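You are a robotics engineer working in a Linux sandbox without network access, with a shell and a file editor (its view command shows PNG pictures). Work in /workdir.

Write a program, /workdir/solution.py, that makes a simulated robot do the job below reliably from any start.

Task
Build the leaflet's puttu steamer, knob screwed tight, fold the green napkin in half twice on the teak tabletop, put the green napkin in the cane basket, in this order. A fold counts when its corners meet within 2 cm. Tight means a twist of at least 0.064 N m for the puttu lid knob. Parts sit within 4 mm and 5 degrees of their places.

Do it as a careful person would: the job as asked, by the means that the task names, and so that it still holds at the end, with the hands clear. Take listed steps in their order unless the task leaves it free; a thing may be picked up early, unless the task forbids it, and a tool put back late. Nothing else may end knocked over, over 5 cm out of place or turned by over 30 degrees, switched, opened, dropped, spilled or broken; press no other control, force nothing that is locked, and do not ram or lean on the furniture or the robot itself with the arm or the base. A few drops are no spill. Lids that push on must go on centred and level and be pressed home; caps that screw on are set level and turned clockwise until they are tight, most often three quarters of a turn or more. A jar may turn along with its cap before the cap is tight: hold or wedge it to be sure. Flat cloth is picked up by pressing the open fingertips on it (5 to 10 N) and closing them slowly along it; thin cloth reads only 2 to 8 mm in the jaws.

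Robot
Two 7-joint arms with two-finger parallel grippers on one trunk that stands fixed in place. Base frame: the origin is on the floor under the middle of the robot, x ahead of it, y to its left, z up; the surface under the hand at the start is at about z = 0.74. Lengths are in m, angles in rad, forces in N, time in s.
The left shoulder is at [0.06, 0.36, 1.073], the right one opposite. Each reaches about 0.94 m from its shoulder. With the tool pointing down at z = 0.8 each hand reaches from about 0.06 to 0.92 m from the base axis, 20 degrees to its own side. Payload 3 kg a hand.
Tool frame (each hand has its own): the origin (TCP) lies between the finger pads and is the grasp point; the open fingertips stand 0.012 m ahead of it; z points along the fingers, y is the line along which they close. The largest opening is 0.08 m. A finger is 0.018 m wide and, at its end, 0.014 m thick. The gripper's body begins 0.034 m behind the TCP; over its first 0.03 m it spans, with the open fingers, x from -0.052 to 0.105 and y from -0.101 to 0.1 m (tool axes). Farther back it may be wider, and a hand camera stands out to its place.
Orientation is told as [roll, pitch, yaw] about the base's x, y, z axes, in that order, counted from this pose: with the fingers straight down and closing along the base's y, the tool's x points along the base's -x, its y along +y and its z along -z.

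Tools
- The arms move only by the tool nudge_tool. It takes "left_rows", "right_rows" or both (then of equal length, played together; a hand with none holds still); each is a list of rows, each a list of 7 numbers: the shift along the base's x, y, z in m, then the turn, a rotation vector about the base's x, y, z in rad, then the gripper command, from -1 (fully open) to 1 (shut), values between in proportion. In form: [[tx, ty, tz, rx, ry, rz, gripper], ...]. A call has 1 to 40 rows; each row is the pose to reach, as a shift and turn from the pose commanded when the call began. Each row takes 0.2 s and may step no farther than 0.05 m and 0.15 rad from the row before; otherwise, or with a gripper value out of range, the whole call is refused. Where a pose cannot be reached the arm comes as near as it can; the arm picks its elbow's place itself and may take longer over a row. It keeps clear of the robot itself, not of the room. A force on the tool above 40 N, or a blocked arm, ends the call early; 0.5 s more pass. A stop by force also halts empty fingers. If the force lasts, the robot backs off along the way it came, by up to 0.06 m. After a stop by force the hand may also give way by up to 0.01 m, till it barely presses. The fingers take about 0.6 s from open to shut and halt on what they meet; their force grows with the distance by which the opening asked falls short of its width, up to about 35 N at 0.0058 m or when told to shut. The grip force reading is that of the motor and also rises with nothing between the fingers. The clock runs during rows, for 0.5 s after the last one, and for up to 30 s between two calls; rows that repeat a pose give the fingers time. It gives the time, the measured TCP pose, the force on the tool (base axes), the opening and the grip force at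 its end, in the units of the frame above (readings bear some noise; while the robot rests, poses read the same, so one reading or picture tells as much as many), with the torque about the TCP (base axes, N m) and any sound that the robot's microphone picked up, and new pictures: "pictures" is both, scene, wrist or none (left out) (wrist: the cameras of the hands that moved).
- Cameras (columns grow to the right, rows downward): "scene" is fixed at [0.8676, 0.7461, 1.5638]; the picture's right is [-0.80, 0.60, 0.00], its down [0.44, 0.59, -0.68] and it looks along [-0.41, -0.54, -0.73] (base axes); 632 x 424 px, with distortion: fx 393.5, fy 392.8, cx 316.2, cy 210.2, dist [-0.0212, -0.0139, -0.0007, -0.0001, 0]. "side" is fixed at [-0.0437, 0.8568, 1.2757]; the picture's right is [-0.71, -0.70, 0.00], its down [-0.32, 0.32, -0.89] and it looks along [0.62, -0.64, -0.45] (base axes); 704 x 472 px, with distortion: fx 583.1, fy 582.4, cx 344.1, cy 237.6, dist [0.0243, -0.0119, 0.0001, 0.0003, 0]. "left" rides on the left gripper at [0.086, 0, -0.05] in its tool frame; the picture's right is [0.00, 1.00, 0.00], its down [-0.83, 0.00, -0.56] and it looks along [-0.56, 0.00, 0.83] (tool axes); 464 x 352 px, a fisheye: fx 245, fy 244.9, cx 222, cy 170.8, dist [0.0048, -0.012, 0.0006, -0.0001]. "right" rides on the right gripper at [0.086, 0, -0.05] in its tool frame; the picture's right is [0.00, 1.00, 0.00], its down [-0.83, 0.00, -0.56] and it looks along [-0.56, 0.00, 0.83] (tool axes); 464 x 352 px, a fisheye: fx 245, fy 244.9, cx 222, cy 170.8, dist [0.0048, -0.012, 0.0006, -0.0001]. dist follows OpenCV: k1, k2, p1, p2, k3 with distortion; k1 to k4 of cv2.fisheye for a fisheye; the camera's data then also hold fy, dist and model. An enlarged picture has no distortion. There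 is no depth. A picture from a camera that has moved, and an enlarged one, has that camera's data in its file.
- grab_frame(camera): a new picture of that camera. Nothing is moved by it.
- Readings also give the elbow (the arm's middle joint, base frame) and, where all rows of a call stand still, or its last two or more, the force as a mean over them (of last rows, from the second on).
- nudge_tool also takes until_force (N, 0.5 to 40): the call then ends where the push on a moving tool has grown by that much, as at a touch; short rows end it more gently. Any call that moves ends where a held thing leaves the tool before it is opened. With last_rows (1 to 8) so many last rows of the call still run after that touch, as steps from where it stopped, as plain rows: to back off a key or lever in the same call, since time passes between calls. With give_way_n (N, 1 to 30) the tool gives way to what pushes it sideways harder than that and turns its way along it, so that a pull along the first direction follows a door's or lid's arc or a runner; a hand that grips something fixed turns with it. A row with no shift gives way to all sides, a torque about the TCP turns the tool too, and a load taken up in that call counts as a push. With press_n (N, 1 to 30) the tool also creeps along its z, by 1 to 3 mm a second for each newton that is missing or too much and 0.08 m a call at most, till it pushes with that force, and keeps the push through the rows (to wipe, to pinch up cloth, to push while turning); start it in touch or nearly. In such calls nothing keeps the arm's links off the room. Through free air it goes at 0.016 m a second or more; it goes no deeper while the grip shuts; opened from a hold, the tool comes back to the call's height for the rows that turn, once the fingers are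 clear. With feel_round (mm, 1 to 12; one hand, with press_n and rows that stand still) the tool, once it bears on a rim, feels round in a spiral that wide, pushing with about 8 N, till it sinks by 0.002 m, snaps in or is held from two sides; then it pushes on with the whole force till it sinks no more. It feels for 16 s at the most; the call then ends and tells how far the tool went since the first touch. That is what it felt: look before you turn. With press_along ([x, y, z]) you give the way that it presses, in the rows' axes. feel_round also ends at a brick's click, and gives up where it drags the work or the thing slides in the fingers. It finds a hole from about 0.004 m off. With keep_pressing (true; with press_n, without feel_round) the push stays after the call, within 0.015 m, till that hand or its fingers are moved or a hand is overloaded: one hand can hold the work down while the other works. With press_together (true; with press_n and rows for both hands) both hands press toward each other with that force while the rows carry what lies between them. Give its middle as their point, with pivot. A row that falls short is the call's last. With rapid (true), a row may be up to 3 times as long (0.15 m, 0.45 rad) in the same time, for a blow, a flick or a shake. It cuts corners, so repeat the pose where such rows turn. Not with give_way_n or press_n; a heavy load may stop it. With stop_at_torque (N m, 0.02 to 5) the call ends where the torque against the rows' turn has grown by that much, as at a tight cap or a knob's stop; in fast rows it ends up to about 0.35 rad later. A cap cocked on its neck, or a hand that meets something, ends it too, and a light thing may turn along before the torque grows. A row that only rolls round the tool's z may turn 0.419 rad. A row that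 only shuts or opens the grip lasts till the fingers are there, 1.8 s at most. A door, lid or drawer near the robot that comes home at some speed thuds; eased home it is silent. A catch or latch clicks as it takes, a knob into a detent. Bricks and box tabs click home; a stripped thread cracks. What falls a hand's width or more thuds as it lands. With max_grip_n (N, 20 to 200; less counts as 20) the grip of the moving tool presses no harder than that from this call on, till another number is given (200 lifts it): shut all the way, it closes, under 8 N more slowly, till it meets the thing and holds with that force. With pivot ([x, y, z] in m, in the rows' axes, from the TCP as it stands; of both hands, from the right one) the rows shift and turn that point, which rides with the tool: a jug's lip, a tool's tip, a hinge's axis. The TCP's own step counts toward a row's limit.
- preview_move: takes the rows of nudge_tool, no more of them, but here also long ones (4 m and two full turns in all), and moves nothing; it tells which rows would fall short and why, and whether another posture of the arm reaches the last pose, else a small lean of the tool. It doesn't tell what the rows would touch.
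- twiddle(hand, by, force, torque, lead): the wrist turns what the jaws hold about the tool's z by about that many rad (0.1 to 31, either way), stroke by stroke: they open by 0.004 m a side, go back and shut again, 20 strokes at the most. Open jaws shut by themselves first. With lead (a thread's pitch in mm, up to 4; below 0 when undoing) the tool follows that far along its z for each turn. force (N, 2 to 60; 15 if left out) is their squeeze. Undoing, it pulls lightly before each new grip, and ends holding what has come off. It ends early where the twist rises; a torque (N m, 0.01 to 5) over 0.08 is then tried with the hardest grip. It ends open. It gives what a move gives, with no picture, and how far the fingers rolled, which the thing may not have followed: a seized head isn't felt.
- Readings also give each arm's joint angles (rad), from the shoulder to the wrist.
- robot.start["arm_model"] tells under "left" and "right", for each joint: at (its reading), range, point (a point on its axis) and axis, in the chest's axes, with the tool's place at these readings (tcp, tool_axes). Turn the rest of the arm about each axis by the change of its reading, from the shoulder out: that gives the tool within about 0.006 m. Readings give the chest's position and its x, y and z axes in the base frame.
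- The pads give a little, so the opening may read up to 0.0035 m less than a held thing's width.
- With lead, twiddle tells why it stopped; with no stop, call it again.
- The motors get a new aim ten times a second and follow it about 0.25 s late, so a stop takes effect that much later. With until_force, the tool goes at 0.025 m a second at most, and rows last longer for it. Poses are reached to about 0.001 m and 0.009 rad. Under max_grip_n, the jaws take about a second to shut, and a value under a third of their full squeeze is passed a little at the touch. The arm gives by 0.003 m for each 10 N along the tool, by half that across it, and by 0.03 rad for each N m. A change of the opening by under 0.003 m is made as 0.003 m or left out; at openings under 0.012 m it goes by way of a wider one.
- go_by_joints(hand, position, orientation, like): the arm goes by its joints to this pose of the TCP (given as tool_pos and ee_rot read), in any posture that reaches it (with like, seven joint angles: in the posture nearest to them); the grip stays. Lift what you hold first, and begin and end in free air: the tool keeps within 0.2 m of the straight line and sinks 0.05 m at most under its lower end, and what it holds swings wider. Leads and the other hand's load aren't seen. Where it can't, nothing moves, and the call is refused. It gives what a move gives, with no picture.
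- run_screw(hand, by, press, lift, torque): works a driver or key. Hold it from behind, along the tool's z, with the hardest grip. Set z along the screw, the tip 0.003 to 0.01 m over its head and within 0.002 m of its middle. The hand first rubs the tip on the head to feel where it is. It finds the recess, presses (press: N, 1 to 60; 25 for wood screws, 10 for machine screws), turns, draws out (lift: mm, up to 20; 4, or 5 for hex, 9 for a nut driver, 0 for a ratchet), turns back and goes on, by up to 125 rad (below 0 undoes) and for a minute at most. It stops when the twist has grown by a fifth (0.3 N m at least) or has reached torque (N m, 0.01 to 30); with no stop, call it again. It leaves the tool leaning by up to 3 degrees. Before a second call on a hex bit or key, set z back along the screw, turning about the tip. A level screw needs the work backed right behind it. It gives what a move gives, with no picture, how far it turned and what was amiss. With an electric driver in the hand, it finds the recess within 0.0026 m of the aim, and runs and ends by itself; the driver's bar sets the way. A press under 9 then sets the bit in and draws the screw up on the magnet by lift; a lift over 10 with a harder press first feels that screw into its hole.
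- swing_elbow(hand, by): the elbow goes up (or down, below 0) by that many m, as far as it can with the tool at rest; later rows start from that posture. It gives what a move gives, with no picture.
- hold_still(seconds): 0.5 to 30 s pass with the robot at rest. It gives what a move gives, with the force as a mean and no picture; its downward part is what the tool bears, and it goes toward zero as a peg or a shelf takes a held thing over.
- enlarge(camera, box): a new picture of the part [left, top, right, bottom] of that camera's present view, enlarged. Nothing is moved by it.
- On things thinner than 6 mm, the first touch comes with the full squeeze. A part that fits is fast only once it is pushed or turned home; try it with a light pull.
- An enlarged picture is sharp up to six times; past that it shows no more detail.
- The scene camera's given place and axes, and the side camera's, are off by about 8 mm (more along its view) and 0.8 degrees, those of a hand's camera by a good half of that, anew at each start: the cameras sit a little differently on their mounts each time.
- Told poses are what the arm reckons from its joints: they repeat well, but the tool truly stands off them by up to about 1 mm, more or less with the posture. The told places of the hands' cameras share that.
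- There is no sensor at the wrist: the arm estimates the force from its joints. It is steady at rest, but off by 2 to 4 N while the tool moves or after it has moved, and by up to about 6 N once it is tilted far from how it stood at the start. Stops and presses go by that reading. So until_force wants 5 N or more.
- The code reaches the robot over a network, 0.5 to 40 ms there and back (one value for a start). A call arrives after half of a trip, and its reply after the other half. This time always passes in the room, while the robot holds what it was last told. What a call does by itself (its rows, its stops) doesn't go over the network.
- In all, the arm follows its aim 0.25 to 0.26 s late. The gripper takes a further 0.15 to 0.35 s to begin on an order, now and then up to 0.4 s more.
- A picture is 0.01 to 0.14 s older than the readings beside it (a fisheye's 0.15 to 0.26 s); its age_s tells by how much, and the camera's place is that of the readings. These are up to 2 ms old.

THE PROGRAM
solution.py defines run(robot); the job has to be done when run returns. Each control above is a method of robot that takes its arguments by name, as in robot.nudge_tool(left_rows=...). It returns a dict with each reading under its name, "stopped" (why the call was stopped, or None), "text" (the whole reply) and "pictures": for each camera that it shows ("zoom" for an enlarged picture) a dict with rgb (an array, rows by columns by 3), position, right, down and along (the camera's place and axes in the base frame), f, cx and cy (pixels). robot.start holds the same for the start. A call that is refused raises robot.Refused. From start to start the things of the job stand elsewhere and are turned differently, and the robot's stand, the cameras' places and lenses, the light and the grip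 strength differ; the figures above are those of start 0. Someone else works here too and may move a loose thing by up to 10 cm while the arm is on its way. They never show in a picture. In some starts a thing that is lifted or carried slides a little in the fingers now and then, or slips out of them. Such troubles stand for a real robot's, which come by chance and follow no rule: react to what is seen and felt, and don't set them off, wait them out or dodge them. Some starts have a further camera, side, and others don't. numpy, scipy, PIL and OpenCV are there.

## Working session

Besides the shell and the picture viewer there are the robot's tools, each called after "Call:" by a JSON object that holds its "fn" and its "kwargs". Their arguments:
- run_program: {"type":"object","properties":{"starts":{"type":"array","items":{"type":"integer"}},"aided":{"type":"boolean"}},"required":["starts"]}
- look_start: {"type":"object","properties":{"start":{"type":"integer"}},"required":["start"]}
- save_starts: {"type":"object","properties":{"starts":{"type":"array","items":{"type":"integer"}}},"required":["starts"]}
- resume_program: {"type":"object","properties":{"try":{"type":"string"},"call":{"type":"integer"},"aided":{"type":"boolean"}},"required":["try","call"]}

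Start 0 reads:
time: 0.0
left_tool_pos: [0.5018, 0.4101, 1.0418]
left_ee_rot: [0.0, 0.0, 0.0]
left_wrist_force: [0.0, 0.0, 0.0]
left_wrist_torque: [0.0, 0.0, 0.0]
left_grip_width: 0.08
left_grasp_force: 0.0
left_joint angles: [-0.079, -0.274, -0.033, 2.449, -0.012, 0.965, -0.103]
left_elbow: [0.0541, 0.362, 1.3997]
right_tool_pos: [0.6055, -0.1307, 1.0895]
right_ee_rot: [0.0, 0.002, 0.002]
right_wrist_force: [0.0, 0.0, 0.0]
right_wrist_torque: [0.0, 0.0, 0.0]
right_grip_width: 0.08
right_grasp_force: 0.0
right_joint angles: [0.309, 0.12, 0.093, 1.869, -0.012, 1.155, 0.405]
right_elbow: [0.1711, -0.316, 1.3772]
chest position: [0.0001, 0.0001, 1.073]
chest axes: [[1.0, 0.0004, 0.0], [-0.0004, 1.0, 0.0], [0.0, 0.0, 1.0]]
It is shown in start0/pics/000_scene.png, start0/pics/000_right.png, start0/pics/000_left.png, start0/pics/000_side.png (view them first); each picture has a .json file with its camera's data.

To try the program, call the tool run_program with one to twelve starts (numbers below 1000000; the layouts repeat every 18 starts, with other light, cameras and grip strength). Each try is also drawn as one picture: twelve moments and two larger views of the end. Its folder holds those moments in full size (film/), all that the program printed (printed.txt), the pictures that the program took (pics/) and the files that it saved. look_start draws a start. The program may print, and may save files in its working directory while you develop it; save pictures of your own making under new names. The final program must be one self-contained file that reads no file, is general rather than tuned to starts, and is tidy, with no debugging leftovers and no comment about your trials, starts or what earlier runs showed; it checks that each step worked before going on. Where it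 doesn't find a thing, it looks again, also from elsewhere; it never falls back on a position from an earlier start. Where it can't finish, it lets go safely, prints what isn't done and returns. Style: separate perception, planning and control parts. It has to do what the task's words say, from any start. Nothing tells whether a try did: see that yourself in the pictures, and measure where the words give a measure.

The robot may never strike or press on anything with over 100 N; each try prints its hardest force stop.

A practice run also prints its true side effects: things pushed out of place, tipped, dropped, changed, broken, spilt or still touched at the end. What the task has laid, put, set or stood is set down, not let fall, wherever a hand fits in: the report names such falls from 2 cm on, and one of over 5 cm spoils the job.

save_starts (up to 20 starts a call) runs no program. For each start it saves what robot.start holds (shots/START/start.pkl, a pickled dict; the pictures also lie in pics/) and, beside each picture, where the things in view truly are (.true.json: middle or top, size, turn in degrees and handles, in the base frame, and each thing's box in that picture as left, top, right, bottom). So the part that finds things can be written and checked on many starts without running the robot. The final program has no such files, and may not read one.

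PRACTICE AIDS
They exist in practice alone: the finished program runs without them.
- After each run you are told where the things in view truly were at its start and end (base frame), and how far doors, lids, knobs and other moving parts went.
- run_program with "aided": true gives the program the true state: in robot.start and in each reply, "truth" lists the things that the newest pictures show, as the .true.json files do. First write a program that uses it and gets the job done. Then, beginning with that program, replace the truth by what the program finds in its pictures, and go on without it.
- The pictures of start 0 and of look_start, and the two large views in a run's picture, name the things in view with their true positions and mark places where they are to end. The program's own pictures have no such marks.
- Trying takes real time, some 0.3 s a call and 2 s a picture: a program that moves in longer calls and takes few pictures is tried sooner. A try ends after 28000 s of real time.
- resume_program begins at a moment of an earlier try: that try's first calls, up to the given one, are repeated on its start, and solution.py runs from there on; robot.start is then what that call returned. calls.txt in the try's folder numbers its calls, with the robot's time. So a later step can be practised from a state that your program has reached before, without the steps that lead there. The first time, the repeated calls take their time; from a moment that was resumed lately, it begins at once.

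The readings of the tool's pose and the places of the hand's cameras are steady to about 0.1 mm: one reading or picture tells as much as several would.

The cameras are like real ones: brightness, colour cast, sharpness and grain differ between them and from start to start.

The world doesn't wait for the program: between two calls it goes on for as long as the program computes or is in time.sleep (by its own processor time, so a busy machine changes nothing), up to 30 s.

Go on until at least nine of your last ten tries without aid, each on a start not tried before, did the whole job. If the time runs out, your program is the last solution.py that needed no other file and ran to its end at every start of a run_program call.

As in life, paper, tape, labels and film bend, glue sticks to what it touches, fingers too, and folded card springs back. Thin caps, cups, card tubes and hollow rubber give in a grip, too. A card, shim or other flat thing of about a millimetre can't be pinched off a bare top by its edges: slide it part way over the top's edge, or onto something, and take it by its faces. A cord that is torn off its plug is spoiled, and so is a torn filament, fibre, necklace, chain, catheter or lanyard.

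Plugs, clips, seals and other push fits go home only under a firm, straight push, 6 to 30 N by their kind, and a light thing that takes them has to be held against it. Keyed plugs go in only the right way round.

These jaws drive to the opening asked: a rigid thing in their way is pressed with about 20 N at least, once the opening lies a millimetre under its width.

```bash
cd /workdir; ls -laR . | head -60; for f in start0/pics/*.json; do echo $f; cat $f; echo; done; nproc; free -g; python3 -c "import cv2, scipy, numpy, sys; print(cv2.__version__, scipy.__version__, numpy.__version__, sys.version)"
```

```text
.:
total 16
drwxr-xr-x  4 agent agent 4096 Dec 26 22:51 .
drwxr-xr-x 22 root  root  4096 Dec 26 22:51 ..
drwxr-xr-x  2 agent agent 4096 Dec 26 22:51 pics
drwxr-xr-x  3 agent agent 4096 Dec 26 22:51 start0

./pics:
total 8
drwxr-xr-x 2 agent agent 4096 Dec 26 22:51 .
drwxr-xr-x 4 agent agent 4096 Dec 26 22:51 ..

./start0:
total 12
drwxr-xr-x 3 agent agent 4096 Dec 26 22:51 .
drwxr-xr-x 4 agent agent 4096 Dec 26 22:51 ..
drwxr-xr-x 2 agent agent 4096 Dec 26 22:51 pics

./start0/pics:
total 1316
drwxr-xr-x 2 agent agent   4096 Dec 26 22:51 .
drwxr-xr-x 3 agent agent   4096 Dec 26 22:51 ..
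-rw-r--r-- 1 agent agent    270 Jan  1  1970 000_left.json
-rw-r--r-- 1 agent agent 253210 Jan  1  1970 000_left.png
-rw-r--r-- 1 agent agent    270 Jan  1  1970 000_right.json
-rw-r--r-- 1 agent agent 220170 Jan  1  1970 000_right.png
-rw-r--r-- 1 agent agent    278 Jan  1  1970 000_scene.json
-rw-r--r-- 1 agent agent 429608 Jan  1  1970 000_scene.png
-rw-r--r-- 1 agent agent    278 Jan  1  1970 000_side.json
-rw-r--r-- 1 agent agent 414662 Jan  1  1970 000_side.png
start0/pics/000_left.json
{"position": [0.4139, 0.4108, 1.0932], "right": [0.0002, 1.0, 0.0019], "down": [0.8269, -0.0012, 0.5622], "along": [0.5622, 0.0014, -0.827], "f": 245.0, "cx": 222.0, "cy": 170.8, "fy": 244.9, "dist": [0.0048, -0.012, 0.0006, -0.0001], "model": "fisheye", "age_s": 0.238}
start0/pics/000_right.json
{"position": [0.5188, -0.1301, 1.1412], "right": [-0.0009, 1.0, 0.001], "down": [0.8277, 0.0002, 0.5611], "along": [0.561, 0.0014, -0.8277], "f": 245.0, "cx": 222.0, "cy": 170.8, "fy": 244.9, "dist": [0.0048, -0.012, 0.0006, -0.0001], "model": "fisheye", "age_s": 0.236}
start0/pics/000_scene.json
{"position": [0.8676, 0.7461, 1.5638], "right": [-0.8001, 0.5999, 0.0], "down": [0.4409, 0.588, -0.6781], "along": [-0.4068, -0.5426, -0.7349], "f": 393.5, "cx": 316.2, "cy": 210.2, "fy": 392.8, "dist": [-0.0212, -0.0139, -0.0007, -0.0001, 0], "model": "radial", "age_s": 0.105}
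start0/pics/000_side.json
{"position": [-0.0437, 0.8568, 1.2757], "right": [-0.7149, -0.6992, 0.0], "down": [-0.3171, 0.3243, -0.8912], "along": [0.6231, -0.6372, -0.4536], "f": 583.1, "cx": 344.1, "cy": 237.6, "fy": 582.4, "dist": [0.0243, -0.0119, 0.0001, 0.0003, 0], "model": "radial", "age_s": 0.092}
2
               total        used        free      shared  buff/cache   available
Mem:               3           0           3           0           0           3
Swap:              0           0           0
4.12.0 1.16.1 2.3.5 3.13.15 (main, Aug  5 2026, 12:25:43) [GCC 15.3.0]
```

View /workdir/start0/pics/000_scene.png

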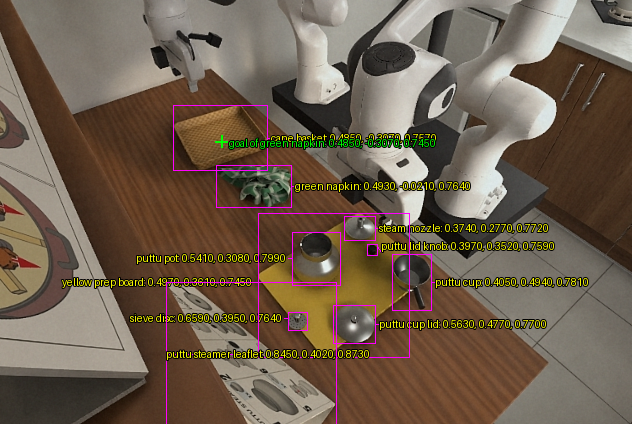

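View /workdir/start0/pics/000_side.png

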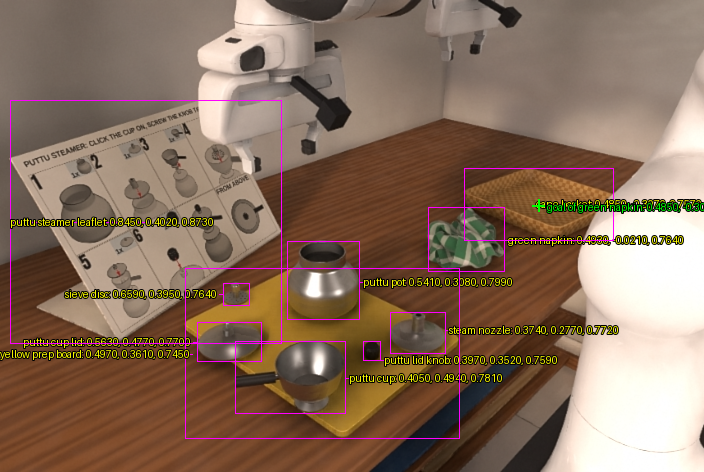

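View /workdir/start0/pics/000_left.png

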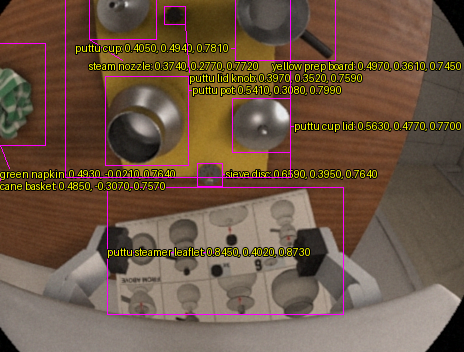

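View /workdir/start0/pics/000_right.png

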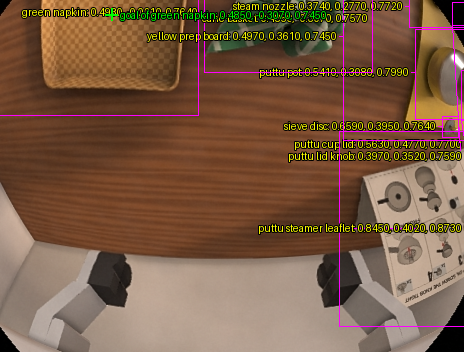

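Call:
{"fn": "save_starts", "kwargs": {"starts": [0,1,2,3,4,5,6,7,8,9,10,11,12,13,14,15,16,17]}}

```text
shots/0: start.pkl, pics/000_scene.true.json, pics/000_right.true.json, pics/000_left.true.json, pics/000_side.true.json
shots/1: start.pkl, pics/000_scene.true.json, pics/000_right.true.json, pics/000_left.true.json, pics/000_side.true.json
shots/2: start.pkl, pics/000_scene.true.json, pics/000_right.true.json, pics/000_left.true.json, pics/000_side.true.json
shots/3: start.pkl, pics/000_scene.true.json, pics/000_right.true.json, pics/000_left.true.json, pics/000_side.true.json
shots/4: start.pkl, pics/000_scene.true.json, pics/000_right.true.json, pics/000_left.true.json, pics/000_side.true.json
shots/5: start.pkl, pics/000_scene.true.json, pics/000_right.true.json, pics/000_left.true.json, pics/000_side.true.json
shots/6: start.pkl, pics/000_scene.true.json, pics/000_right.true.json, pics/000_left.true.json, pics/000_side.true.json
shots/7: start.pkl, pics/000_scene.true.json, pics/000_right.true.json, pics/000_left.true.json, pics/000_side.true.json
shots/8: start.pkl, pics/000_scene.true.json, pics/000_right.true.json, pics/000_left.true.json, pics/000_side.true.json
shots/9: start.pkl, pics/000_scene.true.json, pics/000_right.true.json, pics/000_left.true.json, pics/000_side.true.json
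shots/10: start.pkl, pics/000_scene.true.json, pics/000_right.true.json, pics/000_left.true.json, pics/000_side.true.json
shots/11: start.pkl, pics/000_scene.true.json, pics/000_right.true.json, pics/000_left.true.json, pics/000_side.true.json
shots/12: start.pkl, pics/000_scene.true.json, pics/000_right.true.json, pics/000_left.true.json, pics/000_side.true.json
shots/13: start.pkl, pics/000_scene.true.json, pics/000_right.true.json, pics/000_left.true.json, pics/000_side.true.json
shots/14: start.pkl, pics/000_scene.true.json, pics/000_right.true.json, pics/000_left.true.json, pics/000_side.true.json
shots/15: start.pkl, pics/000_scene.true.json, pics/000_right.true.json, pics/000_left.true.json, pics/000_side.true.json
shots/16: start.pkl, pics/000_scene.true.json, pics/000_right.true.json, pics/000_left.true.json, pics/000_side.true.json
shots/17: start.pkl, pics/000_scene.true.json, pics/000_right.true.json, pics/000_left.true.json, pics/000_side.true.json
```

```bash
cd /workdir; ls -R shots/0 shots/1; cat shots/0/pics/000_scene.true.json; echo; python3 -c "
import pickle
d=pickle.load(open('shots/0/start.pkl','rb'))
for k,v in d.items():
    if k=='pictures':
        for c,p in v.items(): print(c,{a:(b if a!='rgb' else b.shape) for a,b in p.items()})
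    else: print(k,':',v)
"
```

```text
shots/0:
pics
start.pkl

shots/0/pics:
000_left.json
000_left.png
000_left.true.json
000_right.json
000_right.png
000_right.true.json
000_scene.json
000_scene.png
000_scene.true.json
000_side.json
000_side.png
000_side.true.json

shots/1:
pics
start.pkl

shots/1/pics:
000_left.json
000_left.png
000_left.true.json
000_right.json
000_right.png
000_right.true.json
000_scene.json
000_scene.png
000_scene.true.json
000_side.json
000_side.png
000_side.true.json
{"time_s": 0.0, "things": [{"name": "puttu pot", "centre": [0.541, 0.308, 0.799], "size": [0.115, 0.115, 0.098], "yaw": -25.0, "tilt": 0, "foot_top_z": [0.75, 0.848], "box": [292, 232, 340, 285]}, {"name": "steam nozzle", "centre": [0.374, 0.277, 0.772], "size": [0.08, 0.08, 0.044], "yaw": 92.0, "tilt": 0, "foot_top_z": [0.75, 0.794], "box": [344, 216, 375, 240]}, {"name": "sieve disc", "centre": [0.659, 0.395, 0.764], "size": [0.042, 0.042, 0.028], "yaw": 101.0, "tilt": 0, "foot_top_z": [0.75, 0.778], "box": [288, 312, 307, 330]}, {"name": "puttu cup lid", "centre": [0.563, 0.477, 0.77], "size": [0.09, 0.09, 0.04], "yaw": -167.0, "tilt": 0, "foot_top_z": [0.75, 0.79], "box": [333, 305, 375, 343]}, {"name": "puttu cup", "centre": [0.405, 0.494, 0.781], "size": [0.135, 0.086, 0.062], "yaw": 59.0, "tilt": 0, "foot_top_z": [0.75, 0.812], "box": [392, 254, 431, 310]}, {"name": "puttu lid knob", "centre": [0.397, 0.352, 0.759], "size": [0.024, 0.024, 0.019], "yaw": -100.0, "tilt": 0, "foot_top_z": [0.75, 0.769], "box": [367, 244, 377, 255]}, {"name": "green napkin", "centre": [0.493, -0.021, 0.764], "corners": [[0.405, -0.015, 0.771], [0.575, -0.16, 0.754], [0.575, -0.16, 0.754], [0.461, 0.068, 0.755]], "top_z": 0.807, "own_corners": [[0.524, -0.028, 0.741], [0.47, 0.065, 0.741], [0.427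, 0.028, 0.757], [0.575, -0.16, 0.754]], "lies_open": 0.18, "box": [216, 165, 291, 207]}, {"name": "teak tabletop", "top": [0.685, 0.003, 0.74], "size": [1.555, 0.78], "yaw": -90.0}, {"name": "cane basket", "top": [0.485, -0.307, 0.745], "size": [0.23, 0.23], "yaw": -97.0}, {"name": "yellow prep board", "centre": [0.497, 0.361, 0.745], "size": [0.26, 0.34, 0.01], "yaw": -88.0, "tilt": 0, "foot_top_z": [0.74, 0.75], "box": [258, 213, 409, 357]}, {"name": "puttu steamer leaflet", "centre": [0.845, 0.402, 0.873], "size": [0.42, 0.193, 0.265], "yaw": -75.0, "tilt": 0, "foot_top_z": [0.74, 1.005], "box": [166, 282, 336, 432]}, {"name": "cane basket", "centre": [0.485, -0.307, 0.757], "size": [0.25, 0.25, 0.035], "yaw": -97.0, "tilt": 0, "foot_top_z": [0.74, 0.775], "box": [173, 105, 267, 170]}]}
stopped : None
text : time: 0.0
left_tool_pos: [0.5018, 0.4101, 1.0418]
left_ee_rot: [0.0, 0.0, 0.0]
left_wrist_force: [0.0, 0.0, 0.0]
left_wrist_torque: [0.0, 0.0, 0.0]
left_grip_width: 0.08
left_grasp_force: 0.0
left_joint angles: [-0.079, -0.274, -0.033, 2.449, -0.012, 0.965, -0.103]
left_elbow: [0.0541, 0.362, 1.3997]
right_tool_pos: [0.6055, -0.1307, 1.0895]
right_ee_rot: [0.0, 0.002, 0.002]
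right_wrist_force: [0.0, 0.0, 0.0]
right_wrist_torque: [0.0, 0.0, 0.0]
right_grip_width: 0.08
right_grasp_force: 0.0
right_joint angles: [0.309, 0.12, 0.093, 1.869, -0.012, 1.155, 0.405]
right_elbow: [0.1711, -0.316, 1.3772]
chest position: [0.0001, 0.0001, 1.073]
chest axes: [[1.0, 0.0004, 0.0], [-0.0004, 1.0, 0.0], [0.0, 0.0, 1.0]]
time : 0.0
left_tool_pos : [0.5018, 0.4101, 1.0418]
left_ee_rot : [0.0, 0.0, 0.0]
left_wrist_force : [0.0, 0.0, 0.0]
left_wrist_torque : [0.0, 0.0, 0.0]
left_grip_width : 0.08
left_grasp_force : 0.0
left_joint angles : [-0.079, -0.274, -0.033, 2.449, -0.012, 0.965, -0.103]
left_elbow : [0.0541, 0.362, 1.3997]
right_tool_pos : [0.6055, -0.1307, 1.0895]
right_ee_rot : [0.0, 0.002, 0.002]
right_wrist_force : [0.0, 0.0, 0.0]
right_wrist_torque : [0.0, 0.0, 0.0]
right_grip_width : 0.08
right_grasp_force : 0.0
right_joint angles : [0.309, 0.12, 0.093, 1.869, -0.012, 1.155, 0.405]
right_elbow : [0.1711, -0.316, 1.3772]
chest position : [0.0001, 0.0001, 1.073]
chest axes : [[1.0, 0.0004, 0.0], [-0.0004, 1.0, 0.0], [0.0, 0.0, 1.0]]
scene {'position': array([0.8676, 0.7461, 1.5638]), 'right': array([-0.8001,  0.5999,  0.    ]), 'down': array([ 0.4409,  0.588 , -0.6781]), 'along': array([-0.4068, -0.5426, -0.7349]), 'f': 393.5, 'cx': 316.2, 'cy': 210.2, 'fy': 392.8, 'dist': array([-0.0212, -0.0139, -0.0007, -0.0001,  0.    ]), 'model': 'radial', 'age_s': 0.105, 'rgb': (424, 632, 3)}
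right {'position': array([ 0.5188, -0.1301,  1.1412]), 'right': array([-9.e-04,  1.e+00,  1.e-03]), 'down': array([8.277e-01, 2.000e-04, 5.611e-01]), 'along': array([ 0.561 ,  0.0014, -0.8277]), 'f': 245.0, 'cx': 222.0, 'cy': 170.8, 'fy': 244.9, 'dist': array([ 0.0048, -0.012 ,  0.0006, -0.0001]), 'model': 'fisheye', 'age_s': 0.236, 'rgb': (352, 464, 3)}
left {'position': array([0.4139, 0.4108, 1.0932]), 'right': array([2.0e-04, 1.0e+00, 1.9e-03]), 'down': array([ 0.8269, -0.0012,  0.5622]), 'along': array([ 0.5622,  0.0014, -0.827 ]), 'f': 245.0, 'cx': 222.0, 'cy': 170.8, 'fy': 244.9, 'dist': array([ 0.0048, -0.012 ,  0.0006, -0.0001]), 'model': 'fisheye', 'age_s': 0.238, 'rgb': (352, 464, 3)}
side {'position': array([-0.0437,  0.8568,  1.2757]), 'right': array([-0.7149, -0.6992,  0.    ]), 'down': array([-0.3171,  0.3243, -0.8912]), 'along': array([ 0.6231, -0.6372, -0.4536]), 'f': 583.1, 'cx': 344.1, 'cy': 237.6, 'fy': 582.4, 'dist': array([ 0.0243, -0.0119,  0.0001,  0.0003,  0.    ]), 'model': 'radial', 'age_s': 0.092, 'rgb': (472, 704, 3)}
arm_model : {'left': {'at': [-0.07784, -0.27402, -0.03334, 2.4494, -0.01152, 0.96587, -0.10332], 'range': [[-2.86234, 2.86234], [-1.72788, 1.72788], [-2.86234, 2.86234], [0.10472, 3.03687], [-2.86234, 2.86234], [-0.57596, 3.12414], [-3.64774, 2.07694]], 'point': [[0.06, 0.36, 0.0], [0.06, 0.36, 0.0], [-0.0252, 0.3534, 0.3042], [0.0537, 0.3623, 0.3265], [0.4144, 0.4007, 0.176], [0.4144, 0.4007, 0.176], [0.502, 0.4099, 0.069]], 'axis': [[0.0, 0.0, -1.0], [-0.0777, 0.997, 0.0], [0.2697, 0.021, -0.9627], [-0.1097, 0.9939, -0.009], [-0.8182, -0.0851, 0.5686], [-0.1032, 0.9947, 0.0005], [0.0, -0.0005, 1.0]], 'slides': [False, False, False, False, False, False, False], 'tcp': [0.502, 0.4099, -0.031], 'tool_axes': [[-1.0, 0.0, 0.0], [0.0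, 1.0, 0.0005], [0.0, 0.0005, -1.0]]}, 'right': {'at': [0.3091, 0.11973, 0.09233, 1.8689, -0.01187, 1.15506, 0.40474], 'range': [[-2.86234, 2.86234], [-1.72788, 1.72788], [-2.86234, 2.86234], [0.10472, 3.03687], [-2.86234, 2.86234], [-0.57596, 3.12414], [-3.64774, 2.07694]], 'point': [[0.06, -0.36, 0.0], [0.06, -0.36, 0.0], [0.0959, -0.3485, 0.3137], [0.1713, -0.3165, 0.3039], [0.525, -0.1656, 0.2238], [0.525, -0.1656, 0.2238], [0.6057, -0.131, 0.1166]], 'axis': [[0.0, 0.0, 1.0], [-0.3042, 0.9526, 0.0], [0.1137, 0.0363, 0.9929], [-0.3901, 0.9207, 0.011], [0.84, 0.3608, -0.4052], [-0.3946, 0.9189, 0.0001], [-0.0014, -0.0005, -1.0]], 'slides': [False, False, False, False, False, False, False], 'tcp': [0.6056, -0.131, 0.0166], 'tool_axes': [[-1.0, -0.001, 0.0014], [-0.001, 1.0, -0.0005], [-0.0014, -0.0005, -1.0]]}}
```

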